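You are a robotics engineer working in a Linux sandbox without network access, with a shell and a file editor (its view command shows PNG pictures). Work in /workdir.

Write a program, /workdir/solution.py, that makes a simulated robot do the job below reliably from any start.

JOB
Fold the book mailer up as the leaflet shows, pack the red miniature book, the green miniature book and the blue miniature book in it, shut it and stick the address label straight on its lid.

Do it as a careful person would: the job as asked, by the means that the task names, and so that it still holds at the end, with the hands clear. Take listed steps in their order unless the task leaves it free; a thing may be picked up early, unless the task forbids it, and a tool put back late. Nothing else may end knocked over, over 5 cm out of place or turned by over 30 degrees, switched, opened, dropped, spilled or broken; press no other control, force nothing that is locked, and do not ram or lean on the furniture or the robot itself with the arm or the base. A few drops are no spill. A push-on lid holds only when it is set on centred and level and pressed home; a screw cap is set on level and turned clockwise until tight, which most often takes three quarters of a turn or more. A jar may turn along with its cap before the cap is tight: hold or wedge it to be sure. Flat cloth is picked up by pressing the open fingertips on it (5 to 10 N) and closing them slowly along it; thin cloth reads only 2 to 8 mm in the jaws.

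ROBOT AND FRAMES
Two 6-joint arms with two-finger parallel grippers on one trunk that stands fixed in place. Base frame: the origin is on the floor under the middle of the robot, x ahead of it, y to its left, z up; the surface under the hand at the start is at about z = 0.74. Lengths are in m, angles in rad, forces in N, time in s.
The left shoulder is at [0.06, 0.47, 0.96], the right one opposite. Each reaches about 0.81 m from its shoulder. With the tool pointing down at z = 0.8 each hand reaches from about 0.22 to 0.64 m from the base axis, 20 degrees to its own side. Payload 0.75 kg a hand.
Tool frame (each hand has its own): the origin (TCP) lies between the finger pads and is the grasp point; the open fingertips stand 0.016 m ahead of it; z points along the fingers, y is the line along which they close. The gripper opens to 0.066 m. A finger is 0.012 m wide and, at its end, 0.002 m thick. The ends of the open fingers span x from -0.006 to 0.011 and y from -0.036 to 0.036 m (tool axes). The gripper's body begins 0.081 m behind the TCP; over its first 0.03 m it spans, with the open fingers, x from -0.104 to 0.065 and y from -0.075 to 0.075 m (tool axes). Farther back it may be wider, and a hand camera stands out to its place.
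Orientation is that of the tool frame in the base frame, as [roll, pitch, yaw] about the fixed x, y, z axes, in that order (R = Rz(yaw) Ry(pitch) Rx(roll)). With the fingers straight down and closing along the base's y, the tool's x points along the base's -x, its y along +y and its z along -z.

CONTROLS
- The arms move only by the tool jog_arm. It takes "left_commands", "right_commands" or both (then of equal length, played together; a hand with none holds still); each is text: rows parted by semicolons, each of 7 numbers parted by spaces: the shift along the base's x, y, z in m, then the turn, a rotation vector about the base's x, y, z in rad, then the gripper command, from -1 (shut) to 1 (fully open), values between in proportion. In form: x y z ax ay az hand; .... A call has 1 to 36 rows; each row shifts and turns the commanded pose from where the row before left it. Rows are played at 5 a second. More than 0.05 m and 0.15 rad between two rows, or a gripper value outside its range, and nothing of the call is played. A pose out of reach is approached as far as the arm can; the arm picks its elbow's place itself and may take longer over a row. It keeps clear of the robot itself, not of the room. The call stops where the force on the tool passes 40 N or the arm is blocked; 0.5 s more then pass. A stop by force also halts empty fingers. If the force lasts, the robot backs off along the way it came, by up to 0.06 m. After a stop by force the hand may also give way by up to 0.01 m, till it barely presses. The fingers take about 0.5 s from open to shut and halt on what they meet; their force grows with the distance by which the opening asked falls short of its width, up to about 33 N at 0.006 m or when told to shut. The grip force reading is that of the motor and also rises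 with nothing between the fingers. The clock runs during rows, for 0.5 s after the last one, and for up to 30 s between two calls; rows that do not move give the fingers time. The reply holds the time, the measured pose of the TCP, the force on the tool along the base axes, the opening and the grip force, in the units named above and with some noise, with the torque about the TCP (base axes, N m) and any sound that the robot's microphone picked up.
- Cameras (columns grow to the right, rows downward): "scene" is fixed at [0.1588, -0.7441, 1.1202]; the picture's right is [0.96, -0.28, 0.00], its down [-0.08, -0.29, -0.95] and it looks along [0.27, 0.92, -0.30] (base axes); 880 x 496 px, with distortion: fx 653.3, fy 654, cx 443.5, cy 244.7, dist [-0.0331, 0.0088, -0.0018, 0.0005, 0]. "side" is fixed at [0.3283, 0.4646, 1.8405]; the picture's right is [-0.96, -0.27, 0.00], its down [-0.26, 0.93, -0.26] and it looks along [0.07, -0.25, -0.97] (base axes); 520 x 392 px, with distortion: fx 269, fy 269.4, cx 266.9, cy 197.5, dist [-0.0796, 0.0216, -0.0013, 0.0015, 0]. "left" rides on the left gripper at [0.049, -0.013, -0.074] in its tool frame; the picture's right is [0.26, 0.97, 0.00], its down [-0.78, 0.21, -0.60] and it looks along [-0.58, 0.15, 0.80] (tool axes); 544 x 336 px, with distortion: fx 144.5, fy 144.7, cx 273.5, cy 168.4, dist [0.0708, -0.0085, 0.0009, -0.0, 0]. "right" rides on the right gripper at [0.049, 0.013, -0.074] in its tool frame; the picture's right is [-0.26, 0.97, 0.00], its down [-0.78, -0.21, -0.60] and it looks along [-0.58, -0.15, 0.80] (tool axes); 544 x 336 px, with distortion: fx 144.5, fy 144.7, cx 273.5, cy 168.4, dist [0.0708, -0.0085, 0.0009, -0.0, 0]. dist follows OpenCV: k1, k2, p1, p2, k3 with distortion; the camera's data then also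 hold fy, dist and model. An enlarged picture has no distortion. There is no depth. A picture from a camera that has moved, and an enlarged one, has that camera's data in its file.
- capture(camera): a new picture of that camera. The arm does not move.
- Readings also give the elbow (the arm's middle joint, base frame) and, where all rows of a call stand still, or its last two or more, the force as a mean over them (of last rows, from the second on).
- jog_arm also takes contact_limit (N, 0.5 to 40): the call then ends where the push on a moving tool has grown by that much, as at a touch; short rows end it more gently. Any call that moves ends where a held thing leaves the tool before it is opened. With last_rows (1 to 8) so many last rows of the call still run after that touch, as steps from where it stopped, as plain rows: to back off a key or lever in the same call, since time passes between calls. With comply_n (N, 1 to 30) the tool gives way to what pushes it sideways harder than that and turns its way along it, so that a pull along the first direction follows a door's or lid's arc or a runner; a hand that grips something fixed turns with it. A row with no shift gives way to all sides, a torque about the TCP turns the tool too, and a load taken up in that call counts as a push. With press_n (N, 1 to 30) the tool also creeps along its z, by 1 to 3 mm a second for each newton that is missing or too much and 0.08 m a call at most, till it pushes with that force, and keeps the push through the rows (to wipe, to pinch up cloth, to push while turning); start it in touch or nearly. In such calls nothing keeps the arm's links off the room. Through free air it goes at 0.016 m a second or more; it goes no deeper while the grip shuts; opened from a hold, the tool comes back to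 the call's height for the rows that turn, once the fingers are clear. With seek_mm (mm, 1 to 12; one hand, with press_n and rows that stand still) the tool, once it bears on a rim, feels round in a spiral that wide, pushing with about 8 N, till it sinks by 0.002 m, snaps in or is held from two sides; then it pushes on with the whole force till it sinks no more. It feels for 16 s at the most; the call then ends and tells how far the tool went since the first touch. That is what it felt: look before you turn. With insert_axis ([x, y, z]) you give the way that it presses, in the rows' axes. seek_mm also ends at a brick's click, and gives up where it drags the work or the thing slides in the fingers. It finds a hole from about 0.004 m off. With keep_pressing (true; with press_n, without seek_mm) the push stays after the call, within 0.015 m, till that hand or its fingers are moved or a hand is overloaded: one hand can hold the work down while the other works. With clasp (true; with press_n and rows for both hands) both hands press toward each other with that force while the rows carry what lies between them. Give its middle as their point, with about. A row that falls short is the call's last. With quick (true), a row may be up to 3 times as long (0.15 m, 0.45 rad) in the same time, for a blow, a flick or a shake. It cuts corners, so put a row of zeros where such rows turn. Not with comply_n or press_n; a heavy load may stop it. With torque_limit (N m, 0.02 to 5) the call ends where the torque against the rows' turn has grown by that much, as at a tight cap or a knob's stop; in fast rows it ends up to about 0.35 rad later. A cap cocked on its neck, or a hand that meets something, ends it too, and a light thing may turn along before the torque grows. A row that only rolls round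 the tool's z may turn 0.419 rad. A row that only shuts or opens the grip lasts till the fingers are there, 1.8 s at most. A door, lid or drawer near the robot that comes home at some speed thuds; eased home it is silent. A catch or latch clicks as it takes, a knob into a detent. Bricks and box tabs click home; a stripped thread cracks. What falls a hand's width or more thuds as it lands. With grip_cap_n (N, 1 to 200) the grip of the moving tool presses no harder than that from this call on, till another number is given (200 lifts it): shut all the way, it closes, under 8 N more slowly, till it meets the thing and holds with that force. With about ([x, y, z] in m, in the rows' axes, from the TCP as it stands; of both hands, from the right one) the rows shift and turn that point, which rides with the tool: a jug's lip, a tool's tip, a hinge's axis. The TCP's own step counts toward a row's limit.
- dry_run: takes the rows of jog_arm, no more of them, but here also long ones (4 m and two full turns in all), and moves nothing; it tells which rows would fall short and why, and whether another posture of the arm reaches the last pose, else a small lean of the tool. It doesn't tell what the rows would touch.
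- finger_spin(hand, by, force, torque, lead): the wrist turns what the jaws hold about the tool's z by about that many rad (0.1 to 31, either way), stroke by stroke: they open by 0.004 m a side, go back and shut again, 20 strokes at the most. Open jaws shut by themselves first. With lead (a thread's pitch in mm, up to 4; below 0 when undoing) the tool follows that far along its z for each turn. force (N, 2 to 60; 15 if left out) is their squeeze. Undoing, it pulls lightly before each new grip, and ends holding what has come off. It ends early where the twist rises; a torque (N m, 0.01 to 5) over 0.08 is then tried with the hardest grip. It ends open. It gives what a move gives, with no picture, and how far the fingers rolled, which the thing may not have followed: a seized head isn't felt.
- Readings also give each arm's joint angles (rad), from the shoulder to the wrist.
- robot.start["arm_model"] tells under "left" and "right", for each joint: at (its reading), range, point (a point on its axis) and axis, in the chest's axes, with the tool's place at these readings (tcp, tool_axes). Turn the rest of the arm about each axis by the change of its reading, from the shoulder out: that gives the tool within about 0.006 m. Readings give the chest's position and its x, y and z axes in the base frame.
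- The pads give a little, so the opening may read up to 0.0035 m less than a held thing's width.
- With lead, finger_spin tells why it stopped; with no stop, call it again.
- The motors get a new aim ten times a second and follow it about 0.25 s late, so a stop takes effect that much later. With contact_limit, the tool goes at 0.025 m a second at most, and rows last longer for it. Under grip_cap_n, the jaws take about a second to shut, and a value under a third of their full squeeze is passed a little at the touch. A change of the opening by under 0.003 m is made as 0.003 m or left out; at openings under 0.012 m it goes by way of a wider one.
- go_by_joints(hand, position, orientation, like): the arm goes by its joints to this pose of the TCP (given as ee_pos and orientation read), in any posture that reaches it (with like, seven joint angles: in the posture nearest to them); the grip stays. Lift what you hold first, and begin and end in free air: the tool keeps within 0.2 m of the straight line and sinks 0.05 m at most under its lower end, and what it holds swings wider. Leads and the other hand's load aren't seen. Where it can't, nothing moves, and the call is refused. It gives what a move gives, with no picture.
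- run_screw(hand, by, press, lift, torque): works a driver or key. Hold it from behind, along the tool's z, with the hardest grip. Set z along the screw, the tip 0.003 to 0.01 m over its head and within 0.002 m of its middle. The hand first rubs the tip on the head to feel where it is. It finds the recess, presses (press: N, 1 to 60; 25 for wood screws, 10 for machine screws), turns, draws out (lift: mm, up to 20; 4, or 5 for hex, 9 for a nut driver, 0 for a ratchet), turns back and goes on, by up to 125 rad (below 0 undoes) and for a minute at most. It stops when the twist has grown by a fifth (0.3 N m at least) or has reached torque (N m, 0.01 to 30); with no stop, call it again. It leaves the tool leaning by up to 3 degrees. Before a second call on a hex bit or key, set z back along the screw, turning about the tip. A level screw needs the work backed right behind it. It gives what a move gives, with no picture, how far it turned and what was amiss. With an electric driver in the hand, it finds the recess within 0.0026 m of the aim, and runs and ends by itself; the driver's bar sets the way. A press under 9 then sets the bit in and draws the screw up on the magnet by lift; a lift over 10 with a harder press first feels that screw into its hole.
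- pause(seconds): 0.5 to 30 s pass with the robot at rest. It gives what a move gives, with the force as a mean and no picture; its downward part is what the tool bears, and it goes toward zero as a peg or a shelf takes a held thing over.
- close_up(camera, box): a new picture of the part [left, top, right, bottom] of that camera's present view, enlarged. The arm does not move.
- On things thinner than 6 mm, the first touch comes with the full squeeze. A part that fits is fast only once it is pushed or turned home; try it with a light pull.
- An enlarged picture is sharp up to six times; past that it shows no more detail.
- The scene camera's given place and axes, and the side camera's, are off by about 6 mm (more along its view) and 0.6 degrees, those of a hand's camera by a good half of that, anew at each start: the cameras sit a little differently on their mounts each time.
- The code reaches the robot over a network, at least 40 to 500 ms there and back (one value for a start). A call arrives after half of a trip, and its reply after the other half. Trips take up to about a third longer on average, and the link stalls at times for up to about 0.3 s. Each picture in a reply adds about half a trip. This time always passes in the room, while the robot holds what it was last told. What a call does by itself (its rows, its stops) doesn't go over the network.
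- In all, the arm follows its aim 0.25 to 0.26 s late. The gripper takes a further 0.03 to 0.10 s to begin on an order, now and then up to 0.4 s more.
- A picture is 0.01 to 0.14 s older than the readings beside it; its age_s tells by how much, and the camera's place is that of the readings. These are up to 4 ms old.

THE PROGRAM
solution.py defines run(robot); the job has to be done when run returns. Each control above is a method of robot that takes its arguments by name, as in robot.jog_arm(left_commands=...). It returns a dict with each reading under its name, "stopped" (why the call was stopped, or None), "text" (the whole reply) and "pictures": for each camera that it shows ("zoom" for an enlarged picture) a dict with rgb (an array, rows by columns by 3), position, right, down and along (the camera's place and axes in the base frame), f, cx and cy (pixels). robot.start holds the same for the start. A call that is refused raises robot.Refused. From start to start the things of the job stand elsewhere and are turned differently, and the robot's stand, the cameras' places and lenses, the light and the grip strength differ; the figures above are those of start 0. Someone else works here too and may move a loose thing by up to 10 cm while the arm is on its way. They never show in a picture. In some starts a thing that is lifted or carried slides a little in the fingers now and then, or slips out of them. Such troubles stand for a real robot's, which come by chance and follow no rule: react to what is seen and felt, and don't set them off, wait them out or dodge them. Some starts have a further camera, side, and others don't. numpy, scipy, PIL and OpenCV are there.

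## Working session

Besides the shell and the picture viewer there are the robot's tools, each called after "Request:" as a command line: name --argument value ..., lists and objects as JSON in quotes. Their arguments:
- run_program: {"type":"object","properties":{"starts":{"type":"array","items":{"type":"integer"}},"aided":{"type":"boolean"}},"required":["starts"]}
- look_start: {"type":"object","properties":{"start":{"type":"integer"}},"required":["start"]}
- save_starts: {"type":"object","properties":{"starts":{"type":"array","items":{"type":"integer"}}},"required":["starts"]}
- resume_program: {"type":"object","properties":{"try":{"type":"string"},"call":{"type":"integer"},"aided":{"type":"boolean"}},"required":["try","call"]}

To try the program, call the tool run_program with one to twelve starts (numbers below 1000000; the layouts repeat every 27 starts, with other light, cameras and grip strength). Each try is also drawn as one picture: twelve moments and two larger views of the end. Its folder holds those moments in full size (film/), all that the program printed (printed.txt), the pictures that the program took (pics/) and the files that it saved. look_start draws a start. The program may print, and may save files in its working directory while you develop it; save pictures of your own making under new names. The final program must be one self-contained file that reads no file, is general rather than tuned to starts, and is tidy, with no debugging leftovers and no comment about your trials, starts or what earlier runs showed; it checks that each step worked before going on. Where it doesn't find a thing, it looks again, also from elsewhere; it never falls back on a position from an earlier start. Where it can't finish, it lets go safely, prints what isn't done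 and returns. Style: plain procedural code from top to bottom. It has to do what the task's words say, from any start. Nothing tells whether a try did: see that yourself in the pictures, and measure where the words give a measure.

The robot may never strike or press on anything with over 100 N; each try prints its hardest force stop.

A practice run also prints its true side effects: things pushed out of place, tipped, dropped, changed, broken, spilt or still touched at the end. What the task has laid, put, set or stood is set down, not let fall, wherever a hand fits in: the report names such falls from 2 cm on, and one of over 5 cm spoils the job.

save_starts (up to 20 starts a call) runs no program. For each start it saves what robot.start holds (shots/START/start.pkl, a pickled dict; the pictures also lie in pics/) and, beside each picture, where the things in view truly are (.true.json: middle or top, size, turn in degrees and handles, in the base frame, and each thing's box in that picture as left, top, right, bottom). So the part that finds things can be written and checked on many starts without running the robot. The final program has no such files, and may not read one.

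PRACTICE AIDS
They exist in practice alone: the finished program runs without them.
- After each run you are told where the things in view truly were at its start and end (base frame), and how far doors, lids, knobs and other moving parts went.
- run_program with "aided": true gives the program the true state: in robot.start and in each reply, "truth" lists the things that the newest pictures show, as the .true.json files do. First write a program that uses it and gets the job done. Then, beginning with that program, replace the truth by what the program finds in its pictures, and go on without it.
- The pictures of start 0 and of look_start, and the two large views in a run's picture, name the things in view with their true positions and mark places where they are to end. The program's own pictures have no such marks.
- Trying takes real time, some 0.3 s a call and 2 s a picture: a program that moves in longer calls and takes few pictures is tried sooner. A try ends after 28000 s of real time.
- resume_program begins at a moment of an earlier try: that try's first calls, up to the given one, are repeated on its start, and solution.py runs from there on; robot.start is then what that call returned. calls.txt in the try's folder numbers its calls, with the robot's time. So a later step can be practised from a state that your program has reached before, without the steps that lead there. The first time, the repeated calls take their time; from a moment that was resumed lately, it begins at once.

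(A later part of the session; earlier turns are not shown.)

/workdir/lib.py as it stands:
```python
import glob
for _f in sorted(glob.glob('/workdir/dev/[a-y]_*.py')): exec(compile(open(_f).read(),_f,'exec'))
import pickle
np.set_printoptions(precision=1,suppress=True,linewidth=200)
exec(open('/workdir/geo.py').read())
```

```bash
cd /workdir && cat dev/e_fold.py dev/f_side.py dev/z_dev.py exp/e19.py; ls runs/040_start15/pics
```

```text
# ---------------------------------------------------------------- working on the mailer


def move(hand, *poses, **pace):
    return play({hand: glide(hand, poses, **pace)})


def withdraw(hand, by, speed=0.12):
    """Draw the fingers back along themselves by so many mm."""
    p, R = true_pose(hand, S['aim'][hand])
    return move(hand, (p - by * MM * R[:, 2], R, S['grip'][hand], FREE), speed=speed)


def hold(hand, u, v, axes, force=18, brace=(0, 0), gap=0):
    """Press the mailer onto the table with the fingertips."""
    move(hand, pose(hand, (u, v, 6), axes, gap), pose(hand, (u, v, 3.5), axes, gap, push=(0, 0, -3)), speed=0.06)
    while move(hand, pose(hand, (u, v, 3.5), axes, gap, push=(*brace, -force))) and force > 10:
        force -= 5
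    print('    hold', S['reply'][hand + '_wrist_force'])


def follow(hand, path, start, end, finger=0, speed=0.05, within=1.0, stray=None):
    """Lead a fingertip along path(angle) until it has truly come to the end; False if it strays off the path."""
    goal = tip_of(hand, path(end), finger)
    tangent = tip_of(hand, path(end + 0.5), finger) - tip_of(hand, path(end - 0.5), finger)
    aim = end
    for _ in range(5):
        steps = np.linspace(start, aim, 2 + int(abs(aim - start) / 6))[1:]
        if move(hand, *[path(a) for a in steps], speed=speed):
            return False
        miss = goal - tip(hand, finger)
        lag = miss @ tangent / (tangent @ tangent)
        if stray is not None and miss @ stray < -1:
            return False
        if lag < within:
            return True
        start, aim = aim, min(aim + 1.3 * lag, end + 35)
    return lag < 3 * within


def scoop(hand, name, point, axes, angle, force):
    """Raise a flat panel by friction: one fingertip on the table presses on its edge, then rises with it."""
    inward, finger, point = cross(PANELS[name]['axis'], UP), lower_finger(axes), np.array([*point, 0.0])

    def path(a, push=force, out=0.0, down=0.0):
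        x, r = swung(name, a, point - out * inward)
        return pose(hand, x, axes, 36, finger, push * r @ inward - down * UP)

    move(hand, pose(hand, point - 4 * inward + 3 * UP, axes, 36, finger), path(0, 0, 3, 2), path(0, 3, 0, 3),
         path(0, force, 0, 2), speed=0.02)
    return follow(hand, path, 0, angle, finger, speed=0.02, stray=inward / 7), path


def unload(*hands, rise=18):
    """Take the push off the fingertips, then lift them straight up."""
    rows = {}
    for hand in hands:
        p, R = true_pose(hand, S['aim'][hand])
        p = np.r_[true_pose(hand, S['q'][hand])[0][:2], p[2]]
        gap = S['grip'][hand]
        rows[hand] = glide(hand, [(p, R, gap, FREE), (p + 4 * MM * UP, R, gap, FREE), (p + rise * MM * UP, R, gap, FREE)], 0.1)
    play(rows)


def slide(target, u=135):
    """Slide the open mailer over the table with a fingertip on either side flap."""
    start, axes = S['box'].copy(), pointing(160, 15)

    def fingers(part, height, force):
        S['box'] = start + part * (target - start)
        return {hand: pose(hand, (u, 0, height), axes, push=(0, 0, -force)) for hand in HANDS}

    def together(*stages, speed=0.04):
        play({hand: glide(hand, [stage[hand] for stage in stages], speed) for hand in HANDS})

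    go({hand: t[:3] for hand, t in fingers(0, 20, 0).items()}, True)
    together(fingers(0, 5, 0), fingers(0, 3.5, 6))
    far = np.linalg.norm(target[:2] - start[:2]) + u * MM * abs(target[2] - start[2])
    together(*[fingers(f, 3.5, 6) for f in np.linspace(0, 1 + 6 * MM / max(far, 0.02), 2 + int(far / 0.007))[1:]])
    S['box'] = target.copy()
    unload(*HANDS, rise=30)


def raise_back(hand):
    """Get a finger under the lid by its wing and swing lid and back wall up."""
    holder = OTHER[hand]
    on_lid, on_base = pointing(140, 20, 20), pointing(130, 22, -40)
    upright, flat = pointing(172, 14, 90), pointing(180, 55, 90)
    finger = lower_finger(upright)
    go({holder: pose(holder, (75, 170, 20), on_lid)[:3], hand: pose(hand, (153, 174, 12), upright, 36, finger)[:3]}, True)
    hold(holder, 75, 170, on_lid, brace=(-3, 0))
    cheat(hand, tag='held')
    ok, path = scoop(hand, 'right wing', (146, 174), upright, 23, 9)
    move(hand, path(12, 4), path(8, 0, 8), speed=0.03)
    unload(holder)

    def under(u, height):
        return pose(hand, (u, 180, height), flat, 66, finger)

    go({hand: under(154, 12)[:3], holder: pose(holder, (20, -10, 20), on_base)[:3]}, True)
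    hold(holder, 20, -10, on_base)
    cheat(hand, tag='held')
    move(hand, under(151, 4), under(148, 2), under(136, 2), speed=0.02)
    move(hand, under(86, 3))

    def arc(a, u=86):
        x, r = swung('back', a, (u, 180, 0))
        return pose(hand, x, facing(pointing(180, 55 + 15 * min(1, a / 45))[:, 2], -finger * r[:, 2]), 66, finger)

    assume(back=70)
    move(hand, *[arc(a) for a in np.linspace(5, 92, 12)], speed=0.08)
    cheat(tag='up')
    assume(back=50)
    move(hand, arc(75), arc(60), arc(45), speed=0.08)
    withdraw(hand, 75)
    unload(holder, rise=40)


def raise_front(hand):
    """Tip the base up by pressing the back wall down, set it down with a finger under the front wall, and crease that."""
    holder, on_base, axes = OTHER[hand], pointing(188, 28, 85), pointing(94, 39, -90)
    back = S['folds']['back']

    def on_back(a):
        return pose(holder, swung('back', a, (65, 92, 4))[0], on_base)

    def at(v, height, u=30):
        return pose(hand, (u, v, height), axes, 66, 1)

    def arc(a):
        return at(*swung('front', a, (0, -102, 0))[0][1:])

    go({holder: on_back(back + 35)[:3], hand: at(-116, 80)[:3]}, True)
    move(holder, *[on_back(a) for a in np.linspace(back + 5, back - 19, 4)], speed=0.06)
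    move(hand, at(-112, 35), at(-100, 10), at(-92, 4), speed=0.08)
    move(holder, on_back(back + 5), pose(holder, (55, 12, 50), on_base), pose(holder, (55, 0, 30), on_base), speed=0.08)
    hold(holder, 55, 0, on_base)
    cheat(hand, tag='held')
    follow(hand, arc, 30, 100, 1, speed=0.06, within=5)
    cheat(tag='up')
    move(hand, arc(80), arc(60), arc(48), speed=0.08)
    unload(holder, rise=10)
    hold(holder, 55, 33, on_base)
    cheat(hand, tag='held')
    assume(front=145)
    follow(hand, arc, 50, 148, 1, speed=0.06)
    cheat(hand, tag='over')
    assume(front=78)
    move(hand, *[arc(a) for a in (120, 100, 80, 60)], at(-115, 80), speed=0.1)


def crease_back(hand):
    """Take the lid between the fingers and fold the back wall well past upright."""
    holder, on_flap = OTHER[hand], pointing(180, 8, 170)

    def fork(a, u=78, wider=0):
        x = swung('back', a, (u, 145, max(0, u - 92) * 0.12 - wider / 2))[0]
        r = swung('back', min(a, 142), x)[1]
        return pose(hand, x, facing(pointing(180, np.interp(a, [90, 140], [54, 38]))[:, 2], r[:, 2]),
                    np.interp(a, [110, 140], [14, 22]) + wider, -1)

    back = S['folds']['back']
    go({holder: pose(holder, (150, -70, 110), pointing(140, 20, 0), 60)[:3]})
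    go({holder: pose(holder, (195, 0, 90), on_flap, 60)[:3]})
    hold(holder, 195, 0, on_flap, gap=60)
    unload(hand, rise=90)
    go({hand: pose(hand, (170, 40, 110), pointing(180, 40, 90), 50)[:3]})
    go({hand: fork(back + 8, 165, 36)[:3]}, True)
    cheat(hand, tag='held')
    back = S['folds']['back']
    move(hand, fork(back, 155, 36), fork(back, 78, 36), fork(back), speed=0.08)
    assume(back=140)
    follow(hand, fork, back, 152, -1, speed=0.08)
    cheat(hand, tag='over')
    assume(back=72)
    move(hand, *[fork(a) for a in np.linspace(135, 78, 8)], fork(76, 78, 26), fork(76, 165, 26), speed=0.1)
    cheat(tag='back')


def steady_front(hand, u=78, force=10):
    """Pinch the front wall upright and press the mailer onto the table with it."""
    axes = facing(pointing(180, 25)[:, 2], (0, 1, 0))
    top = swung('front', S['folds']['front'], (u, -114, 0))[0][1]
    go({hand: pose(hand, (u, top, 85), axes, 44)[:3]}, True)
    move(hand, pose(hand, (u, top, 55), axes, 44), pose(hand, (u, -51.5, 34), axes, 44), speed=0.08)
    move(hand, *[pose(hand, (u, -51.5, 34), axes, gap) for gap in (25, 8, 0, 0, 0)])
    move(hand, pose(hand, (u, -51.5, 34), axes, 0, push=(0, 0, -force)))


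def let_go(hand, gap=36, by=60):
    """Take the push off, open the fingers and draw them back."""
    p, R = true_pose(hand, S['aim'][hand])
    move(hand, (p, R, S['grip'][hand], FREE), *[(p, R, gap * MM, FREE)] * 3)
    withdraw(hand, by)


def steady_back(hand, u=86, force=8):
    """Pinch the back wall upright, reaching in over its ear, and press the mailer onto the table with it."""
    steep, half, axes = [facing(pointing(180, lean)[:, 2], (0, -1, 0)) for lean in (38, 47, 58)]
    v = swung('back', S['folds']['back'], (u, 110, 0))[0][1] + 3
    go({hand: pose(hand, (154, v, 76), steep, 56)[:3]}, True)
    move(hand, pose(hand, (112, v, 62), half, 56), pose(hand, (u, v, 38), axes, 56), speed=0.08)
    move(hand, *[pose(hand, (u, np.interp(gap, [8, 50], [51.5, v]), 38), axes, gap) for gap in (35, 20, 8, 0, 0, 0)])
    move(hand, pose(hand, (u, 51.5, 38), axes, 0, push=(0, 0, -force)))


def blend(x, marks, leans):
    """Tool axes between those given as (azimuth, lean, roll) at the marks."""
    return pointing(*[np.interp(x, marks, column) for column in np.transpose(leans)])


def on_ear(wall, upright, angle, off, r=35):
    """Place (u, v, height) so far off the outside of an ear."""
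    ear = 'right %s ear' % wall
    R, t = panel_frames({wall: upright, ear: angle})[ear]
    return R @ [100 + r, 74 if wall == 'back' else -72, -off] + t / MM + 1.5 * UP


def fold_back_ear(hand):
    """Sweep the back ear round from under the wing, then crease it hard from in front."""
    back, front = S['folds']['back'], pointing(94, 39, -88)

    def sweep(a, off=4):
        return pose(hand, on_ear('back', back, a, off), blend(a, [10, 80], [(200, 52, 30), (178, 52, 5)]))

    go({hand: pose(hand, (185, 90, 85), pointing(195, 40, 25))[:3]}, True)
    move(hand, sweep(-13, 25), sweep(-5, 10), *[sweep(a) for a in range(10, 101, 15)], speed=0.08)
    cheat(tag='swept')
    move(hand, pose(hand, (150, 15, 30), pointing(178, 45, 5)), pose(hand, (165, 20, 50), pointing(165, 20, -15)), speed=0.1)
    go({hand: pose(hand, (155, 24, 26), front)[:3]})
    cheat(tag='turned')

    def press(a):
        return pose(hand, on_ear('back', back, a, 4), front)

    move(hand, pose(hand, (100, 20, 25), front), speed=0.08)
    follow(hand, press, 100, 168, speed=0.06, within=5)
    cheat(tag='over')
    move(hand, pose(hand, (62, 18, 24), front), pose(hand, (62, -10, 85), front), speed=0.1)


def fold_front_ear(hand):
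    """Sweep the front ear round and crease it hard, then push the front wall upright again."""
    front, axes = S['folds']['front'], pointing(100, 25, -70)

    def sweep(a, off=4):
        return pose(hand, on_ear('front', front, a, off), blend(a, [10, 135], [(96, 27, -40), (131, 14, -20)]))

    start = sweep(-13, 25)
    go({hand: (start[0] + 0.065 * UP, *start[1:3])}, True)
    move(hand, start, sweep(-5, 10), speed=0.08)
    follow(hand, sweep, 10, 150, speed=0.07, within=5)
    cheat(tag='over')
    move(hand, pose(hand, (62, -12, 24), pointing(131, 14, -20)), pose(hand, (62, -12, 85), pointing(131, 14, -20)), speed=0.1)
    cheat(tag='ear')
    move(hand, pose(hand, (62, -100, 85), axes), pose(hand, (62, -95, 45), axes), pose(hand, (62, -48, 48), axes),
         pose(hand, (62, -80, 48), axes), pose(hand, (70, -90, 85), axes), speed=0.1)


def on_inner(raised, bend, d):
    """Place (u, height) on the outside of the inner wall, d mm from its crease."""
    R, t = panel_frames({'right outer': raised, 'right top': min(bend, 90), 'right inner': max(0, bend - 90)})['right inner']
    return (R @ [173.1 + d, 0, -2] + t / MM + 1.5 * UP)[[0, 2]]


def raise_flap(hand):
    """Get a finger under a side flap, stand it up and break its upper crease."""
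    v, steep = -28, pointing(180, 14, 90)
    outer = lower_finger(steep)

    def at(u, height, lean=28, gap=66):
        return pose(hand, (u, v, height), pointing(180, lean, 90), gap, outer)

    go({hand: at(242, 90, 14, 36)[:3]})
    go({hand: at(242, 12, 14, 36)[:3]}, True)
    ok, path = scoop(hand, 'right outer', (234.2, v), steep, 28, 4)
    cheat(tag='scooped')
    move(hand, path(28, 0, 12), at(250, 30), at(244, 5), speed=0.05)
    cheat(tag='let go')
    move(hand, at(222, 4), *[at(*on_inner(a, 0, np.interp(a, [10, 40], [46, 36]))) for a in range(10, 91, 10)],
         *[at(*on_inner(90, b, 36), 28 + b / 5) for b in (20, 40, 60, 75)], speed=0.08)
    cheat(tag='bent')
    move(hand, at(*on_inner(90, 40, 40), 33), at(140, 112), at(175, 125), speed=0.1)


def roll_flap(hand):
    """Roll the inner wall over the ears with one finger while the other backs the outer wall, and pinch it home."""
    v = -24
    inner = -lower_finger(pointing(180, 10, -90))

    def at(u, height, lean, gap, finger=inner):
        return pose(hand, (u, v, height), pointing(180, lean, -90 + np.interp(u, [70, 190], [0, 15]) * (height > 70)), gap, finger)

    go({hand: at(185, 140, 8, 10)[:3]})
    move(hand, at(185, 88, 8, 10), at(140, 104, 10, 35), at(*on_inner(90, 20, 45), 14, 60), at(*on_inner(90, 45, 45), 18, 66),
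         at(*on_inner(90, 60, 45), 20, 66), speed=0.08)
    rows = []
    for b in (75, 90, 105, 120, 135, 150, 160, 168, 176):
        lean = np.interp(b, [60, 120, 150, 180], [20, 18, 12, 4])
        u, height = on_inner(90, b, np.interp(b, [140, 176], [45, 54]))
        rows.append(at(u, height, lean, min(66, (np.interp(b, [90, 150], [112, 105.5]) - u) / np.cos(np.radians(lean)))))
    move(hand, *rows, speed=0.05)
    cheat(tag='176')
    for gap in (10, 7, 0):
        move(hand, *[at(100, 10, 3, gap, 0)] * 3)
        cheat(tag='gap %d' % gap); print('     gap', S['reply'][hand + '_finger_gap'])
    checkpoint('down')
    move(hand, *[at(100, 10, 3, 40, 0)] * 4)
    cheat(hand, tag='rolled')

import pickle, base64, time, zlib
np.set_printoptions(precision=1, suppress=True, linewidth=200)
NCALL = [0]
class Counted:
    def __init__(self, robot): self.r = robot; self.start = robot.start; self.Refused = robot.Refused
    def __getattr__(self, name):
        f = getattr(self.r, name)
        def call(**kw):
            NCALL[0] += 1
            out = f(**kw)
            if out.get('truth'): S['truth'] = out['truth']
            t = [l for l in out['text'].split('\n') if 'sound' in l or 'click' in l or 'heard' in l]
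            if t: print('   SOUND', NCALL[0], t)
            return out
        return call
def checkpoint(name):
    d = {k: v for k, v in S.items() if k not in ('robot', 'sights', 'reply', 'truth')}
    d['ncall'] = NCALL[0]
    pickle.dump(d, open('ck_%s.pkl' % name, 'wb')); print('CK', name, 'call', NCALL[0], 't', S['reply']['clock'])
def begin(robot):
    robot = Counted(robot)
    if STATE:
        S.update(pickle.loads(zlib.decompress(base64.b64decode(STATE)))); S['robot'] = robot; NCALL[0] = S['ncall']
        S['reply'] = robot.start; S.setdefault('push', {h: FREE for h in HANDS})
    return robot
SHORT = {'front wall': 'F', 'back wall': 'B', 'lid': 'L', 'right front ear': 'RFe', 'right back ear': 'RBe', 'left front ear': 'LFe', 'left back ear': 'LBe',
         'right outer wall': 'Ro', 'right wall top': 'Rt', 'right inner wall': 'Ri', 'left outer wall': 'Lo', 'left wall top': 'Lt', 'left inner wall': 'Li', 'right lid wing': 'Rw', 'left lid wing': 'Lw'}
def truth():
    o = []
    for t in S.get('truth', []):
        if 'now' in t and abs(t['now']) > 0.15: o.append('%s=%.1f' % (SHORT.get(t['name'][12:], t['name'][12:]), t['now']))
        if t['name'] == 'book mailer': o.append('box %s %d t%d' % (','.join('%d' % round(x * 1000) for x in t['centre']), t['yaw'], t['tilt']))
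    return ' '.join(sorted(o))
def zoom_at(name, x, size=0.12):
    o, B = box_frame(); pic = S['pic0'][name]
    if name in HANDS: pic = dict(pic, q=S['q'][name])
    p, R = camera_pose(pic); c = (o + B @ (np.array(x) * MM) - p) @ R; m = pixels(pic, c); w = size * pic['f'] / c[2]; h = w * pic['size'][0] / pic['size'][1]
    w = min(w, pic['size'][1] / 2 - 1); h = min(h, pic['size'][0] / 2 - 1)
    m = np.clip(m, [w, h], [pic['size'][1] - w, pic['size'][0] - h])
    return look(name, [m[0] - w, m[1] - h, m[0] + w, m[1] + h])
def keep_pics(start):
    S['pic0'] = {n: dict({k: v for k, v in p.items() if k != 'rgb'}, size=p['rgb'].shape) for n, p in start['pictures'].items()}
def rep(tag, h, f=0, pic=None):
    if pic: zoom_at(*pic)
    B = box_frame()[1]
    print(tag, tip(h, f), 'F', -B.T @ S['reply'][h + '_wrist_force'], 'felt', B.T @ felt(h), truth() if pic else '')
def angles(x, size=0.1, cam='side'):
    zoom_at(cam, x, size)
    return {SHORT.get(t['name'][12:], t['name'][12:]): t['now'] for t in S.get('truth', []) if 'now' in t}
def dry(targets):
    cmds = {}
    for h, poses in targets.items():
        p0, R0 = S['command'][h]; rows = []; q = S['aim'][h]
        for t in poses:
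            q = posture(h, t[0], t[1]); p, R = chain(h, q)[:2]
            rows.append(' '.join('%.5f' % x for x in [*(p - p0), *turn_of(R @ R0.T), 2 * t[2] / OPEN - 1])); p0, R0 = p, R
        cmds[h + '_commands'] = ';'.join(rows)
    return S['robot'].dry_run(**cmds)
MOCK = False

LOCAL={'front':(0,-82.9),'back':(0,83.1),'lid':(0,164.5),'base':(0,0)}
for _n,_s in SIDE.items(): LOCAL.update({_n+' outer':(135*_s,0),_n+' top':(169.8*_s,0),_n+' inner':(203.9*_s,0),_n+' wing':(115.4*_s,164.3),_n+' front ear':(122.5*_s,-81.6),_n+' back ear':(122.5*_s,81.6)})
def pname(t): return t['name'][12:].replace(' wall top',' top').replace(' wall','').replace('lid wing','wing').replace(' flap','') or 'base'
LOCAL['tuck']=(0,242)
def true_state():
    T=[t for t in S.get('truth',[]) if t['name'].startswith('book mailer') and 'centre' in t and pname(t) in LOCAL]
    f=dict(S['folds']); f.update({pname(t):t['now'] for t in T if 'now' in t})
    if len(T)<3: return S['box'],f
    seen=[pname(t) for t in T]
    free=['base']+[k for k in PANELS if k!='base' and (abs(f.get(k,0)-93)<0.05 or k not in seen and any(PANELS[n]['parent']==k for n in seen))]
    def res(x):
        F=panel_frames({**f,**dict(zip(free,x[3:]))}); o,B=box_frame(x[:3])
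        return np.r_[np.concatenate([o+B@(F[pname(t)][0]@np.r_[LOCAL[pname(t)],0]*MM+F[pname(t)][1])-t['centre'] for t in T]),[(a-f.get(k,0))*1e-5 for k,a in zip(free,x[3:])]]
    r=least_squares(res,np.r_[S['box'],[f.get(k,0) for k in free]]); f.update(zip(free,r.x[3:]))
    if abs(f['base'])<1: f['base']=0
    if np.abs(r.fun).max()>.003: print('   misfit',np.abs(r.fun).max()*1000)
    return r.x[:3],f
def short(f): return ' '.join('%s=%.0f'%('tilt' if k=='base' else ''.join(w[0] for w in k.split()).upper(),v) for k,v in sorted(f.items()) if abs(v)>1.5)
def cheat(*cams,tag=''):
    if MOCK: return
    got={}; S['truth']=[]
    for c in ('side',)+cams:
        pic=zoom_at(c,(0,30,40),0.3) if c=='side' else look(c)
        got.update({t['name']:t for t in S['truth']}); S['truth']=list(got.values())
        if c!='side': SHOTS.append((pic,len(SHOTS)))
    S['box'],S['folds']=true_state()
    for k,(pic,i) in enumerate(SHOTS):
        if not isinstance(i,tuple): SHOTS[k]=(pic,(S['box'],S['folds']))
    if SHOTS: pickle.dump(SHOTS,open('shots.pkl','wb'))
    print(' ',tag,short(S['folds']),'|',(S['box']*[1000,1000,57.296]),*[box_frame()[1].T@felt(h) for h in cams if h in HANDS])
SHOTS=[]
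def assume(**f):
    S['folds'].update({k.replace('_',' '):v for k,v in f.items()})
def run(robot):
    robot=begin(robot)
    steady_back('right'); assume(back=90); unload('left',rise=80); cheat('right',tag='pinched'); checkpoint('held')
    fold_back_ear('left'); assume(left_back_ear=88); cheat(tag='back ear')
    fold_front_ear('left'); assume(left_front_ear=88); cheat(tag='front ear'); checkpoint('ears')
    raise_flap('left'); cheat(tag='raised'); checkpoint('raised')
    roll_flap('left'); checkpoint('left')
138_zoom.json
138_zoom.png
148_zoom.json
148_zoom.png
149_right.json
149_right.png
156_zoom.json
156_zoom.png
160_zoom.json
160_zoom.png
164_zoom.json
164_zoom.png
167_zoom.json
167_zoom.png
179_zoom.json
179_zoom.png
181_zoom.json
181_zoom.png
184_zoom.json
184_zoom.png
191_zoom.json
191_zoom.png
193_zoom.json
193_zoom.png
195_zoom.json
195_zoom.png
197_zoom.json
197_zoom.png
202_zoom.json
202_zoom.png
204_zoom.json
204_zoom.png
206_zoom.json
206_zoom.png
208_zoom.json
208_zoom.png
211_zoom.json
211_zoom.png
212_left.json
212_left.png
```

```bash
cd /workdir && cat runs/040_start15/printed.txt | head -60; cat mock.py; cat geo.py; cat dev/c_see.py
```

```text
  pinched B=91 F=76 LBE=-14 LFE=-13 L=2 RBE=-4 RFE=-13 RW=-11 | [420.9  37.8 -95.1] [ 0.6 -0.4 -2.6]
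CK held call 115 t 194.5
  swept B=92 F=77 LBE=95 LFE=-13 L=2 RBE=-5 RFE=-13 RW=-11 | [420.6  37.7 -95.3]
  turned B=91 F=76 LBE=48 LFE=-13 L=2 RBE=-5 RFE=-13 RW=-11 | [421.3  37.7 -95.7]
  over B=91 F=86 LBE=162 LFE=-13 RBE=-9 RFE=-13 RW=-14 | [426.3  38.8 -98.3]
  back ear B=91 F=83 LBE=87 LFE=-13 RBE=-9 RFE=-13 RW=-14 | [425.7  38.7 -97.9]
   misfit 5.129498209116012
  over B=91 tilt=2 F=93 LBE=87 LFE=56 LO=-6 LT=3 L=5 RBE=-9 RFE=-13 RW=-13 | [438.4  27.5 -98.8]
   misfit 20.082898902706425
  ear B=93 tilt=18 F=79 LBE=87 LFE=64 LO=-3 L=21 RBE=-8 RFE=-13 RO=5 RW=-7 | [ 460.4   10.8 -103.8]
   misfit 18.762430418055697
  front ear B=93 tilt=15 F=71 LBE=87 LFE=90 L=18 RBE=2 RFE=-13 RO=3 RW=3 | [431.1  11.1 -91.6]
CK ears call 145 t 252.5
   misfit 3.203029188014961
  scooped B=90 tilt=2 F=82 LBE=87 LFE=59 LO=-2 L=5 RBE=-6 RFE=-13 RW=-8 | [419.5  36.  -95.6]
   misfit 4.039400549994965
  let go B=90 F=81 LBE=87 LFE=59 LO=-2 L=4 RBE=-6 RFE=-13 RW=-8 | [419.9  35.9 -95.6]
  bent B=90 F=83 LBE=87 LFE=59 LO=-2 RBE=-6 RFE=-13 RW=-8 | [420.   34.8 -95.3]
  raised B=90 F=82 LBE=87 LFE=59 LO=-2 RBE=-6 RFE=-13 RW=-8 | [420.7  34.9 -95.4]
CK raised call 157 t 280.1
  176 B=90 F=79 LBE=87 LFE=31 RBE=-6 RFE=-13 RW=-8 | [419.   35.2 -94.7]
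  gap 10 B=90 F=76 LBE=87 LFE=33 RBE=-6 RFE=-13 RW=-8 | [418.9  35.1 -94.7]
     gap 0.01
  gap 7 B=90 F=76 LBE=87 LFE=34 RBE=-6 RFE=-13 RW=-8 | [418.9  35.1 -94.7]
     gap 0.0078
  gap 0 B=90 F=76 LBE=87 LFE=39 RBE=-6 RFE=-13 RW=-8 | [419.   35.1 -94.7]
     gap 0.0
CK down call 167 t 299.7
  rolled B=90 F=75 LBE=87 LFE=25 RBE=-6 RFE=-13 RW=-8 | [418.9  35.1 -94.7] [-1.  -0.5 -0.4]
CK left call 170 t 301.8
# python3 mock.py : runs solution.py kinematically; reports reach, wrist conditioning, clearances for each play()
import sys,traceback
G={'__name__':'sol'}; exec(compile(open('solution.py').read(),'solution.py','exec'),G); exec(open('geo.py').read(),G); globals().update(G)
FR=[]; V='-v' in sys.argv
def line():
    f=[x for x in traceback.extract_stack() if x.filename=='solution.py' and x.name not in('go','mv','<lambda>','move','settle')]
    return '%s:%d'%(f[-1].name,f[-1].lineno)
def fplay(tracks,**o):
    n=max(len(r) for r in tracks.values()); w={}
    def low(k,v): w[k]=min(w.get(k,(9,'')),v)
    for k in range(n):
        for h,rows in tracks.items():
            q,gap,push=rows[min(k,len(rows)-1)]
            low('jump '+h,(-np.abs(q-S['aim'][h]).max(),'')); low('wrist '+h,(abs(q[4]),''))
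            S['aim'][h]=q; S['q'][h]=q.copy(); S['grip'][h]=gap; S['push'][h]=push; S['command'][h]=S['read'][h]=chain(h,q)[:2]; S['reply'][h+'_finger_gap']=gap
            if k%2==0 or k==n-1:
                a,b=room_clear(h,q,gap); low('stand '+h,a); low('table '+h,b)
        if k==n-1 and S.get('folds'):
            for h in HANDS:
                for name,v in panel_clear(h,S['q'][h],S['grip'][h],S['folds']).items(): low('card '+h,(v[1],name))
        if k%2==0 or k==n-1: low('hands',min(hands_clear(S['q'],S['grip']),hands_clear({h:S['q'][h]+levers(h,S['q'][h])@S['push'][h]/STIFFNESS for h in HANDS},S['grip'])))
    lim={'jump':-0.3,'wrist':0.25,'stand':0.025,'table':0.008,'hands':0.02,'card':0.004}
    bad=['%s %d %s'%(k,v[0]*(57.3 if k[0] in 'jw' else 1000),v[1]) for k,v in w.items() if v[0]<lim[k.split()[0]]]
    S['reply']['clock']+=n*0.2+0.8
    if bad or V: print(len(FR),line(),n,'; '.join(bad),*([h[0]+str(np.degrees(S['q'][h]).round().astype(int).tolist()) for h in tracks] if V else []))
    FR.append((line(),dict(S['q']),dict(S['grip']),dict(S.get('folds',{})),S['box'].copy()))
def fjump(h,q): S['aim'][h]=q; S['q'][h]=q.copy(); S['command'][h]=S['read'][h]=chain(h,q)[:2]
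class Any(dict):
    def __missing__(s,k): return np.zeros(3) if 'force' in k and 'wrist' in k or 'moment' in k else 50.0
class Rb:
    start=Any(); Refused=Exception
    def __getattr__(s,n): return lambda **k: Any(text='',stopped=None)
G.update(play=fplay,jump=fjump,settle=lambda *a,**k:None,look=lambda *a,**k:None,zoom_at=lambda *a,**k:None,angles=lambda *a,**k:Any(),checkpoint=lambda *a:None,MOCK=True)
if '-q' in sys.argv: G['print']=lambda *a,**k:None
try: G['run'](Rb())
except Exception: traceback.print_exc(limit=-3)
print('time',S['reply']['clock']-50)
pick=[int(a) for a in sys.argv[1:] if a.lstrip('-').isdigit()]
if pick:
    ims=[]
    for i in pick:
        S['box']=FR[i][4]; ims.append(draw(*FR[i][1:4]))
    cv2.imwrite('tmp/a.png',np.vstack(ims))
# hand geometry + clearances (dev only); needs lib.py exec'd
import itertools
def hand_boxes(hand,gap):
    g=gap/MM/2; cy=13*SIDE[hand]
    b={'rail':(-20,20,-77,77,-98,-73),'plate':(-33,33,-77,77,-98,-92),'cam':(44,65,cy-12,cy+12,-90,-68),'camarm':(20,60,cy-6,cy+6,-100,-85),
       'mount':(-112,-35,-25,25,-135,-96),'body':(-35,33,-40,40,-165,-98),'wrist':(-25,25,-32,32,-225,-165)}
    for s in (-1,1):
        for k,(z0,z1) in enumerate(((8,17),(0,8),(-10,0),(-20,-10),(-32,-20),(-45,-32),(-73,-45))):
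            d=16-z0; y0,y1=g+0.087*(16-z1),g+min(26,1.5+0.466*d)
            b['f%d%d'%(s,k)]=(max(-27,-1.3-0.42*d),min(28,8.7+0.32*d),*sorted((s*y0,s*y1)),z0,z1)
    return list(b),np.array(list(b.values())).reshape(-1,3,2)*MM
def finger_points(gap):
    g=gap/MM/2; P=[]
    for s in (-1,1):
        for z in np.r_[17,np.arange(14,-73,-3.)]:
            d=17-z
            for x in np.linspace(max(-27,-1.3-0.42*d),min(28,8.7+0.32*d),3):
                P+=[(x,s*(g+0.087*d),z),(x,s*(g+min(26,1.5+0.466*d)),z)]
    return np.array(P)*MM
_G=np.array([c for c in itertools.product((0,.25,.5,.75,1),repeat=3) if sum(x in(0,1) for x in c)>=2])
def hand_points(hand,gap):
    names,B=hand_boxes(hand,gap); k=[i for i,n in enumerate(names) if n[0]!='f']
    P=(B[k,None,:,0]+_G[None]*(B[k,None,:,1]-B[k,None,:,0])).reshape(-1,3); F=finger_points(gap)
    return np.r_[P,F],np.array([names[i] for i in k for _ in _G]+['finger']*len(F))
def sdf(P,B):
    d=np.maximum(B[None,:,:,0]-P[:,None],P[:,None]-B[None,:,:,1])
    return np.linalg.norm(np.maximum(d,0),axis=2)+np.minimum(d.max(2),0)
def world_points(hand,q,gap):
    p,R=true_pose(hand,q); P,n=hand_points(hand,gap); return p+P@R.T,n
def arm_line(hand,q):
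    pts=chain(hand,q)[2]; return pts[2]+np.linspace(0,1,12)[:,None]*(pts[4]-pts[2])
def hands_clear(q,gap):
    best=(9,'')
    for a,b in (HANDS,HANDS[::-1]):
        P,n=world_points(a,q[a],gap[a]); p,R=true_pose(b,q[b]); names,B=hand_boxes(b,gap[b])
        d=sdf((P-p)@R,B); i,j=np.unravel_index(d.argmin(),d.shape); best=min(best,(d[i,j],'%s %s-%s'%(a[0],n[i],names[j])))
        d=sdf((arm_line(a,q[a])-p)@R,B)-0.03; best=min(best,(d.min(),a[0]+' forearm'))
    return best
OBST={'feeder':(.395,-.266,-94,.12,.135,.076),'board':(.572,.448,7,.12,.32,.028)}
STAND=np.array([[[-.5,.17],[-.7,.7],[0,.83]]])
def room_clear(hand,q,gap):
    P,n=world_points(hand,q,gap); d=sdf(P,STAND)[:,0]; body=n!='finger'
    low=((P[body,2]-TABLE).min(),n[body][P[body,2].argmin()])
    for name,(x,y,yaw,a,b,h) in OBST.items():
        e=sdf((P-[x,y,TABLE])@about_z(np.radians(yaw)),np.array([[[-a/2,a/2],[-b/2,b/2],[0,h]]]))[:,0]; low=min(low,(e.min(),n[e.argmin()]+'-'+name))
    return (d.min(),n[d.argmin()]),low
def _grid(O):
    x,y=np.meshgrid(np.arange(O[:,0].min(),O[:,0].max(),.007),np.arange(O[:,1].min(),O[:,1].max(),.007)); P=np.c_[x.ravel(),y.ravel()]
    P=P[[cv2.pointPolygonTest((O/MM).astype('f4'),tuple(p/MM),False)>0 for p in P]]
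    E=[a+(b-a)*f for a,b in zip(O,np.roll(O,-1,0)) for f in np.arange(0,1,.005/np.linalg.norm(b-a))]
    P=np.r_[P,E]; return np.c_[P,0*P[:,0]]
GRID={k:_grid(p['outline']) for k,p in PANELS.items()}
def panel_clear(hand,q,gap,folds,only=None):
    """per panel: (distance of fingers, distance of body)"""
    p,Q=true_pose(hand,q); names,Bx=hand_boxes(hand,gap); fin=np.array([n[0]=='f' for n in names]); o,B=box_frame(); out={}
    for name,(R,t) in panel_frames(folds).items():
        if only is not None and name not in only: continue
        d=sdf(((GRID[name]@R.T+t)@B.T+o-p)@Q,Bx).min(0)-HALF; out[name]=(d[fin].min(),d[~fin].min())
    return out
def raised(f): return [k for k,(R,t) in panel_frames(f).items() if R[2,2]<0.999 or abs(t[2])>1e-4]
def draw(q,gap,folds,views=((-60,25),(-90,0),(0,0),(-90,89)),size=300,scale=700,centre=(0,0,.07)):
    o,B=box_frame(); faces=[]
    for name,(R,t) in panel_frames(folds).items():
        O=PANELS[name]['outline']; faces.append((np.c_[O,0*O[:,0]]@R.T+t,(110,170,215),0))
    for h in q:
        p,R=true_pose(h,q[h]); names,Bx=hand_boxes(h,gap[h]); col=(200,120,60) if h=='left' else (80,80,200)
        for b in Bx:
            for ax in range(3):
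                for s in (0,1):
                    i,j=[k for k in range(3) if k!=ax]; C=np.zeros((4,3)); C[:,ax]=b[ax,s]; C[:,i]=b[i,[0,1,1,0]]; C[:,j]=b[j,[0,0,1,1]]
                    faces.append(((p+C@R.T-o)@B,col,1))
    ims=[]
    for az,el in views:
        a,e=np.radians([az,el]); w=np.array([np.cos(a)*np.cos(e),np.sin(a)*np.cos(e),np.sin(e)]); r=np.array([-np.sin(a),np.cos(a),0]); u=np.cross(w,r)
        im=np.full((size,size,3),255,'u1')
        for F,col,k in sorted(faces,key=lambda f:(f[0]@w).mean()):
            X=np.round((np.c_[(F-centre)@r,-(F-centre)@u]*scale+size/2)*8).astype('i4'); ov=im.copy(); cv2.fillPoly(ov,[X],col,cv2.LINE_AA,3); im=cv2.addWeighted(ov,.55,im,.45,0); cv2.polylines(im,[X],True,(40,40,40),1,cv2.LINE_AA,3)
        ims.append(im)
    return np.hstack(ims)
def reach(hand,t):
    p,R=t[:2]; d=np.linalg.norm(p-0.2*R[:,2]-S['model'][hand]['point'][1])
    try: q=np.degrees(posture(hand,p,R)).round().astype(int).tolist()
    except Trouble: q=None
    return '%.3f %s'%(d,q)
def search(hand,gen,score,n=400,top=6,seed=0):
    rng=np.random.default_rng(seed); out=[]
    def ev(x):
        t=gen(*x)
        try: q=posture(hand,*t[:2])
        except Trouble: return None
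        if np.linalg.norm(t[0]-0.2*t[1][:,2]-S['model'][hand]['point'][1])>0.585 or q[4]<0.3 or abs(q[5])>2.8: return None
        a,b=room_clear(hand,q,t[2]); return min(score(q,t[2]),a[0]-0.012,b[0]+0.01),q
    lo,hi=np.array(gen.range,float).T
    for i in range(n):
        x=rng.uniform(lo,hi) if i<n*.6 or not out else np.clip(sorted(out,key=lambda o:-o[0])[rng.integers(min(5,len(out)))][1]+rng.normal(size=len(lo))*(hi-lo)*.07,lo,hi)
        r=ev(x.round())
        if r: out.append((r[0],x.round(),r[1]))
    for s,x,q in sorted(out,key=lambda o:-o[0])[:top]: print('%.0f'%(s*1000),x.astype(int).tolist(),np.degrees(q).round().astype(int).tolist())
def clear_of(hand,q,gap,foldsets,skip=()):
    return min(min(v) for f in foldsets for k,v in panel_clear(hand,q,gap,f,raised(f)).items() if k not in skip)
def versus(hand,q,gap,others):
    return min(hands_clear({hand:q,OTHER[hand]:posture(OTHER[hand],*t[:2])},{hand:gap,OTHER[hand]:t[2]})[0] for t in others)
def parts_clear(hand,q,gap,folds,finger=0,touch=()):
    """least clearance (m, what) to the card; the working finger (0: both) may touch the named panels"""
    p,Q=true_pose(hand,q); names,Bx=hand_boxes(hand,gap); o,B=box_frame(); best=(9,'')
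    work=np.array([n[0]=='f' and (finger==0 or (n[1]=='-')==(finger*SIDE[hand]<0)) for n in names]); fin=np.array([n[0]=='f' for n in names]); up=raised(folds)
    for name,(R,t) in panel_frames(folds).items():
        d=sdf(((GRID[name]@R.T+t)@B.T+o-p)@Q,Bx).min(0)-HALF
        if name in touch: d[work]=9
        if name not in up: d[fin]=9
        best=min(best,(d.min(),names[d.argmin()]+'/'+name))
    return best
def own(hand,f):
    sw=(lambda k:k) if hand=='right' else (lambda k:k.replace('right','X').replace('left','right').replace('X','left'))
    return {sw(k):v for k,v in f.items()} if isinstance(f,dict) else [sw(k) for k in f]
def rate(hand,steps,other=None):
    """steps: (pose, folds, finger, touch) in own-side names; other: pose(s) of the other hand"""
    worst=(9,''); q=None; oq=[(posture(OTHER[hand],*t[:2]),t[2]) for t in other or []]
    for k,(t,f,fin,touch) in enumerate(steps):
        try: q=posture(hand,*t[:2])
        except Trouble: return (-1,'reach %d'%k),None
        a,b=room_clear(hand,q,t[2]); c=parts_clear(hand,q,t[2],own(hand,f),fin,own(hand,touch))
        L=[(a[0]-0.015,'stand '+a[1]),(b[0],'low '+b[1]),c,(0.6-np.linalg.norm(t[0]-0.2*t[1][:,2]-S['model'][hand]['point'][1]),'far'),((q[4]-0.25)*0.15,'wrist'),((2.95-abs(q[5]))*0.1,'twist'),((1.75-abs(q[3]))*0.1,'roll')]
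        for qq,g in oq: d=hands_clear({hand:q,OTHER[hand]:qq},{hand:t[2],OTHER[hand]:g}); L.append((d[0]-0.015,d[1]))
        m=min(L); worst=min(worst,(m[0],'%s @%d'%(m[1],k)))
    return worst,q
def best(hands,gen,ranges,n=250,top=3,seed=0,other=None):
    rng=np.random.default_rng(seed); lo,hi=np.array(ranges,float).T; out=[]
    for i in range(n):
        x=rng.uniform(lo,hi) if i<n*.35 else np.clip(out[rng.integers(min(4,len(out)))][1]+rng.normal(size=len(lo))*(hi-lo)*(.12 if i<n*.7 else .05),lo,hi)
        x=x.round(); w=(9,'')
        for h in hands:
            r,q=rate(h,gen(h,*x),other(OTHER[h]) if other else None); w=min(w,(r[0],h[0]+' '+r[1]))
            if out and len(out)>4 and w[0]<out[4][0][0]: break
        out.append((w,x)); out.sort(key=lambda o:-o[0][0])
    for w,x in out[:top]: print('%.0f'%(w[0]*1000),w[1],x.astype(int).tolist())
    return out[0][1]

# ---------------------------------------------------------------- the mailer's shape

HALF = 1.5 * MM


def make_panels():
    """The die-cut's panels, flat: u to the right, v toward the lid, in the card's middle plane."""
    panels = {}

    def add(name, parent, pivot, axis, outline):
        panels[name] = dict(parent=parent, pivot=np.array([*pivot, 0]) * MM, axis=np.array(axis, float),
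                            outline=np.array(outline, float) * MM)

    def mirrored(half):
        return half + [(-u, v) for u, v in half[::-1]]

    notch = [(10.8 * np.cos(a), -114.3 + 11 * np.sin(a)) for a in np.radians([0, 30, 60, 88])]
    corner = [(64.3 + 23 * np.sin(a), 248 + 23 * np.cos(a)) for a in np.radians([0, 22.5, 45, 67.5, 90])]
    add('base', None, (0, 51.5), (-1, 0, 0), mirrored([(103.2, 51.5), (103.2, -51.5)]))
    add('front', 'base', (0, -51.5), (-1, 0, 0), mirrored([(100.2, -51.5), (100.2, -114.3)] + notch))
    add('back', 'base', (0, 51.5), (1, 0, 0), mirrored([(100.2, 114.6), (100.2, 51.5)]))
    add('lid', 'back', (0, 114.6), (1, 0, 0), mirrored([(92.3, 214.3), (92.3, 114.6)]))
    add('tuck', 'lid', (0, 214.3), (1, 0, 0), mirrored(corner + [(87.3, 214.3)]))
    ear = [(100, 112.6), (122.8, 111), (147.3, 96.7), (147.3, 59.3), (143.4, 55), (100, 54.2)]
    for side, s in SIDE.items():
        for name, parent, outline in [
                ('back ear', 'back', ear),
                ('front ear', 'front', [(u, -v) for u, v in ear[::-1]]),
                ('outer', 'base', [(103.2, 51.5), (110, 52.9), (166.4, 52.9), (166.4, -52.9), (110, -52.9), (103.2, -51.5)]),
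                ('top', side + ' outer', [(166.4, 48.7), (173.1, 48.7), (173.1, -48.7), (166.4, -48.7)]),
                ('inner', side + ' top', [(173.1, 48.6), (234.2, 45.7), (234.2, -45.7), (173.1, -48.6)]),
                ('wing', 'lid', [(92.1, 207.8), (146, 188.8), (146, 160), (138.4, 148), (128.5, 135), (118.6, 126.3),
                                 (110.2, 121.4), (100.2, 118.2), (92.1, 117.4)])]:
            add(side + ' ' + name, parent, (s * outline[0][0], 0), (0, -s, 0), [(s * u, v) for u, v in outline][::s])
    return panels


PANELS = make_panels()


def panel_frames(folds):
    """For each panel, the rotation and shift that take its flat points to where the folds put them."""
    frames = {}
    for name, panel in PANELS.items():
        R, t = frames.get(panel['parent'], (np.eye(3), np.zeros(3)))
        r = turn(panel['axis'] * np.radians(folds.get(name, 0.0)))
        frames[name] = (R @ r, t + R @ (panel['pivot'] - r @ panel['pivot']))
    return frames


def flat_outline():
    """Points along the flat blank's upper outer edge, with their outward normals."""
    points, normals = [], []
    shapes = [(p['outline'] / MM).astype('f4') for p in PANELS.values()]
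    for shape in shapes:
        for a, b in zip(shape, np.roll(shape, -1, 0)):
            n = max(1, int(np.linalg.norm(b - a) / 3))
            out = unit([a[1] - b[1], b[0] - a[0]])
            for f in (np.arange(n) + 0.5) / n:
                x = a + f * (b - a)
                if all(cv2.pointPolygonTest(other, tuple(x + 4 * out), False) < 0 for other in shapes):
                    points.append([*x * MM, HALF])
                    normals.append([*out, 0])
    return np.array(points), np.array(normals)


OUTLINE = flat_outline()

# ---------------------------------------------------------------- cameras


def pixels(pic, c):
    """Pixels of points given in the camera's axes."""
    x = c[..., :2] / np.maximum(c[..., 2:], 1e-3)
    if 'dist' in pic:
        k1, k2, p1, p2, _ = pic['dist']
        a, b = x[..., 0], x[..., 1]
        r2 = np.minimum(a * a + b * b, 5)
        k = 1 + k1 * r2 + k2 * r2 * r2
        x = np.stack([a * k + 2 * p1 * a * b + p2 * (r2 + 2 * a * a), b * k + p1 * (r2 + 2 * b * b) + 2 * p2 * a * b], -1)
    return x * [pic['f'], pic.get('fy', pic['f'])] + [pic['cx'], pic['cy']]


def given_pose(pic):
    U, _, V = np.linalg.svd(np.array([pic['right'], pic['down'], pic['along']]).T)
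    return np.array(pic['position'], float), U @ V


def camera_pose(pic, cal=None):
    """Where the camera truly was, by the calibration."""
    name = pic['camera']
    cal = S['cal'][name] if cal is None else cal
    if name not in HANDS:
        p, R = given_pose(pic)
        return p + cal[:3], turn(cal[3:]) @ R
    p, R = true_pose(name, pic['q'], cal)
    offset, axes = S['mount'][name]
    return p + R @ (offset + cal[12:15]), R @ turn(cal[15:18]) @ axes


def start_cameras(start):
    S['mount'] = {}
    for name, pic in start['pictures'].items():
        pic['camera'] = name
        if name in HANDS:
            p, R = given_pose(pic)
            P, Q = S['read'][name]
            S['mount'][name] = (Q.T @ (p - P), Q.T @ R)
            pic['q'] = S['q'][name]
        else:
            S['cal'][name] = np.zeros(6)


def look(name, box=None):
    if box is None:
        pic = S['robot'].capture(camera=name)['pictures'][name]
    else:
        pic = S['robot'].close_up(camera=name, box=[int(x) for x in box])['pictures']['zoom']
    pic['camera'] = name
    if name in HANDS:
        p, R = given_pose(pic)
        offset, axes = S['mount'][name]
        q = solve(name, p - R @ axes.T @ offset, R @ axes.T, S['q'][name])
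        pic['q'] = S['q'][name] if q is None else q
    return pic


def sample(image, xy, outside=0.0):
    return map_coordinates(image, [xy[..., 1], xy[..., 0]], order=1, mode='constant', cval=outside)


def from_above(pic, image, x, y, z, outside=0.0):
    """The image's values at the level points (x, y, z)."""
    p, R = camera_pose(pic)
    c = (np.stack([x, y, np.full_like(x, z)], -1) - p) @ R
    return np.where(c[..., 2] > 0.35 * np.linalg.norm(c, axis=-1), sample(image, pixels(pic, c), outside), outside)

# ---------------------------------------------------------------- finding the flat blank


def blank_guess(pics):
    """Place and turn of the flat blank, by matching its silhouette on the table."""
    cell = 4 * MM
    x, y = np.meshgrid(np.arange(-0.1, 0.85, cell), np.arange(-0.55, 0.65, cell))
    total = np.zeros(x.shape, 'f4')
    for pic in pics:
        rgb = cv2.GaussianBlur(pic['rgb'].astype('f4'), (0, 0), 1)
        warm = (rgb[..., 0] - rgb[..., 1]) / (rgb[..., 0] + rgb[..., 1] + 20)
        score = np.clip((warm - 0.035) / 0.04, -1, 1) * np.clip((rgb.max(2) - 35) / 30, 0, 1)
        total += from_above(pic, score, x, y, TABLE + 2 * HALF)
    best = (-np.inf, None)
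    size = 75
    for yaw in np.radians(np.arange(-180, 180, 3)):
        shape = np.zeros((2 * size + 1, 2 * size + 1), 'u1')
        for panel in PANELS.values():
            corners = panel['outline'] @ about_z(yaw)[:2, :2].T / cell + size
            cv2.fillPoly(shape, [np.round(corners * 16).astype('i4')], 1, shift=4)
        template = 2.0 * shape - cv2.dilate(shape, np.ones((13, 13)))
        _, value, _, at = cv2.minMaxLoc(cv2.matchTemplate(total, template.astype('f4'), cv2.TM_CCORR))
        if value > best[0]:
            best = (value, np.array([x[0, at[0] + size], y[at[1] + size, 0], yaw]))
    return best[1]


def box_frame(place=None):
    x, y, yaw = S['box'] if place is None else place
    return np.array([x, y, TABLE + HALF]), about_z(yaw)


def fit_blank(pic, p, R, reach):
    """The camera's pose over the flat blank from its outline: pose, information matrix, points used."""
    rgb = cv2.GaussianBlur(pic['rgb'].astype('f4'), (0, 0), 0.7)
    card = rgb[..., 0] - 0.4 * (rgb[..., 1] + rgb[..., 2])
    dark = cv2.dilate(cv2.erode((rgb.max(2) < 38).astype('u1'), np.ones((5, 5))), np.ones((9, 9))).astype('f4')
    points, normals = OUTLINE
    rows = np.arange(len(points))
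    if reach > 0:
        warm = np.clip((rgb[..., 0] - rgb[..., 1]) / (rgb[..., 0] + rgb[..., 1] + 20) / 0.04 - 0.9, -1, 1) * (1 - dark)
        warm = cv2.GaussianBlur(warm, (0, 0), pic['f'] / 100)
        pairs = np.stack([points - 8 * MM * normals, points + 8 * MM * normals])[:, ::3] - p
        grid = np.radians(np.arange(-reach, reach + 0.1, 1.5))
        swings = Rotation.from_rotvec(np.stack(np.meshgrid(grid, grid, grid), -1).reshape(-1, 3)).as_matrix()
        c = pairs[:, None] @ (swings @ R)
        values = sample(warm, pixels(pic, c)) * (c[..., 2] > 0.02)
        R = swings[(values[0] - values[1]).sum(1).argmax()] @ R
    moved = np.zeros(6)
    prior = np.diag([1 / 0.01 ** 2] * 3 + [1 / 0.03 ** 2] * 3)
    for span in (12, 10, 8, 7, 5, 4, 3, 3):
        c = (points - p) @ R
        x = pixels(pic, c)
        along = unit(pixels(pic, c + cross(normals, UP) @ R * MM) - x + 1e-9)
        across = along[:, ::-1] * [-1, 1]
        across *= np.sign(((pixels(pic, c + normals @ R * MM) - x) * across).sum(1))[:, None]
        steps = np.arange(-span - 1, span + 1.1, 0.5)
        line = x[:, None] + steps[None, :, None] * across[:, None]
        profile = sample(card, line, np.nan)
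        drop = np.nan_to_num(profile[:, :-2] - profile[:, 2:]) * (1 - sample(dark, line[:, 1:-1], 1))
        i = drop[:, 1:-1].argmax(1) + 1
        a, b, d = drop[rows, i - 1], drop[rows, i], drop[rows, i + 1]
        miss = steps[i + 1] + 0.5 * np.clip(0.5 * (a - d) / (a - 2 * b + d - 1e-6), -1, 1)
        good = (b > 6) & (c[:, 2] > 0.02) & (c[:, 2] > 0.4 * np.linalg.norm(c, axis=1))
        J = np.stack([((pixels(pic, (points - p - e[:3]) @ (turn(e[3:]) @ R)) - x) * across).sum(1) / 1e-5
                      for e in np.eye(6) * 1e-5], 1)
        step = np.zeros(6)
        for scale in (1, 0.7, 0.5, 0.35, 0.25, 0.2, 0.2):
            w = good / (1 + ((miss - J @ step) / (span * scale)) ** 2) ** 2
            step = np.linalg.solve((J.T * w) @ J + prior * span / 3, (J.T * w) @ miss - prior @ moved * span / 3)
        moved += step
        p, R = p + step[:3], turn(step[3:]) @ R
    return dict(pic=pic, p=p, R=R, info=(J.T * w) @ J, used=int((w > 0.3).sum()), seen=int(good.sum()))


def sight_blank(pic, place, reach):
    """Fit the flat blank in a picture, starting from its supposed place."""
    o, B = box_frame(place)
    p, R = camera_pose(pic)
    return fit_blank(pic, B.T @ (p - o), B.T @ R, reach)


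ARM_SPREAD = np.r_[np.radians([0.6, 0.5, 0.6, 2.5, 2.0, 2.0]), [4 * MM] * 3, np.radians([0.25, 0.25, 0.4]),
                   [4 * MM] * 3, np.radians([0.3] * 3)]
FIXED_SPREAD = np.r_[[8 * MM] * 3, np.radians([0.6] * 3)]


def calibrate(sights):
    """Adjust the arms', the cameras' and the blank's places to all sights; returns each sight's misfit."""
    names = list(S['cal'])
    spread = np.concatenate([ARM_SPREAD if n in HANDS else FIXED_SPREAD for n in names])
    cuts = np.cumsum([len(S['cal'][n]) for n in names])[:-1]
    floor = np.diag([0.4 * MM] * 3 + [np.radians(0.08)] * 3) ** 2
    weights = [np.linalg.cholesky(np.linalg.inv(np.linalg.inv(s['info'] + np.eye(6)) + floor)).T for s in sights]

    def misfits(x):
        cal = dict(zip(names, np.split(x[3:] * spread, cuts)))
        o, B = box_frame(x[:3] * 0.01)
        out = []
        for sight, weight in zip(sights, weights):
            p, R = camera_pose(sight['pic'], cal[sight['pic']['camera']])
            out.append(weight @ np.r_[sight['p'] - B.T @ (p - o), turn_of(sight['R'] @ R.T @ B)])
        return np.array(out)

    def residuals(x):
        m = misfits(x)
        size = np.linalg.norm(m, axis=1, keepdims=True) + 1e-9
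        return np.r_[(m * np.sqrt(np.log1p((size / 5) ** 2)) * 5 / size).ravel(), x[3:]]

    x = np.r_[S['box'] / 0.01, np.concatenate([S['cal'][n] for n in names]) / spread]
    x = least_squares(lambda x: np.r_[misfits(x).ravel(), x[3:]], x, method='lm', xtol=1e-4, max_nfev=400).x
    if np.linalg.norm(misfits(x), axis=1).max() > 5:
        x = least_squares(residuals, x, method='lm', xtol=1e-4, max_nfev=1500).x
    S['box'] = x[:3] * 0.01
    S['cal'].update(zip(names, np.split(x[3:] * spread, cuts)))
    return np.linalg.norm(misfits(x), axis=1)
```

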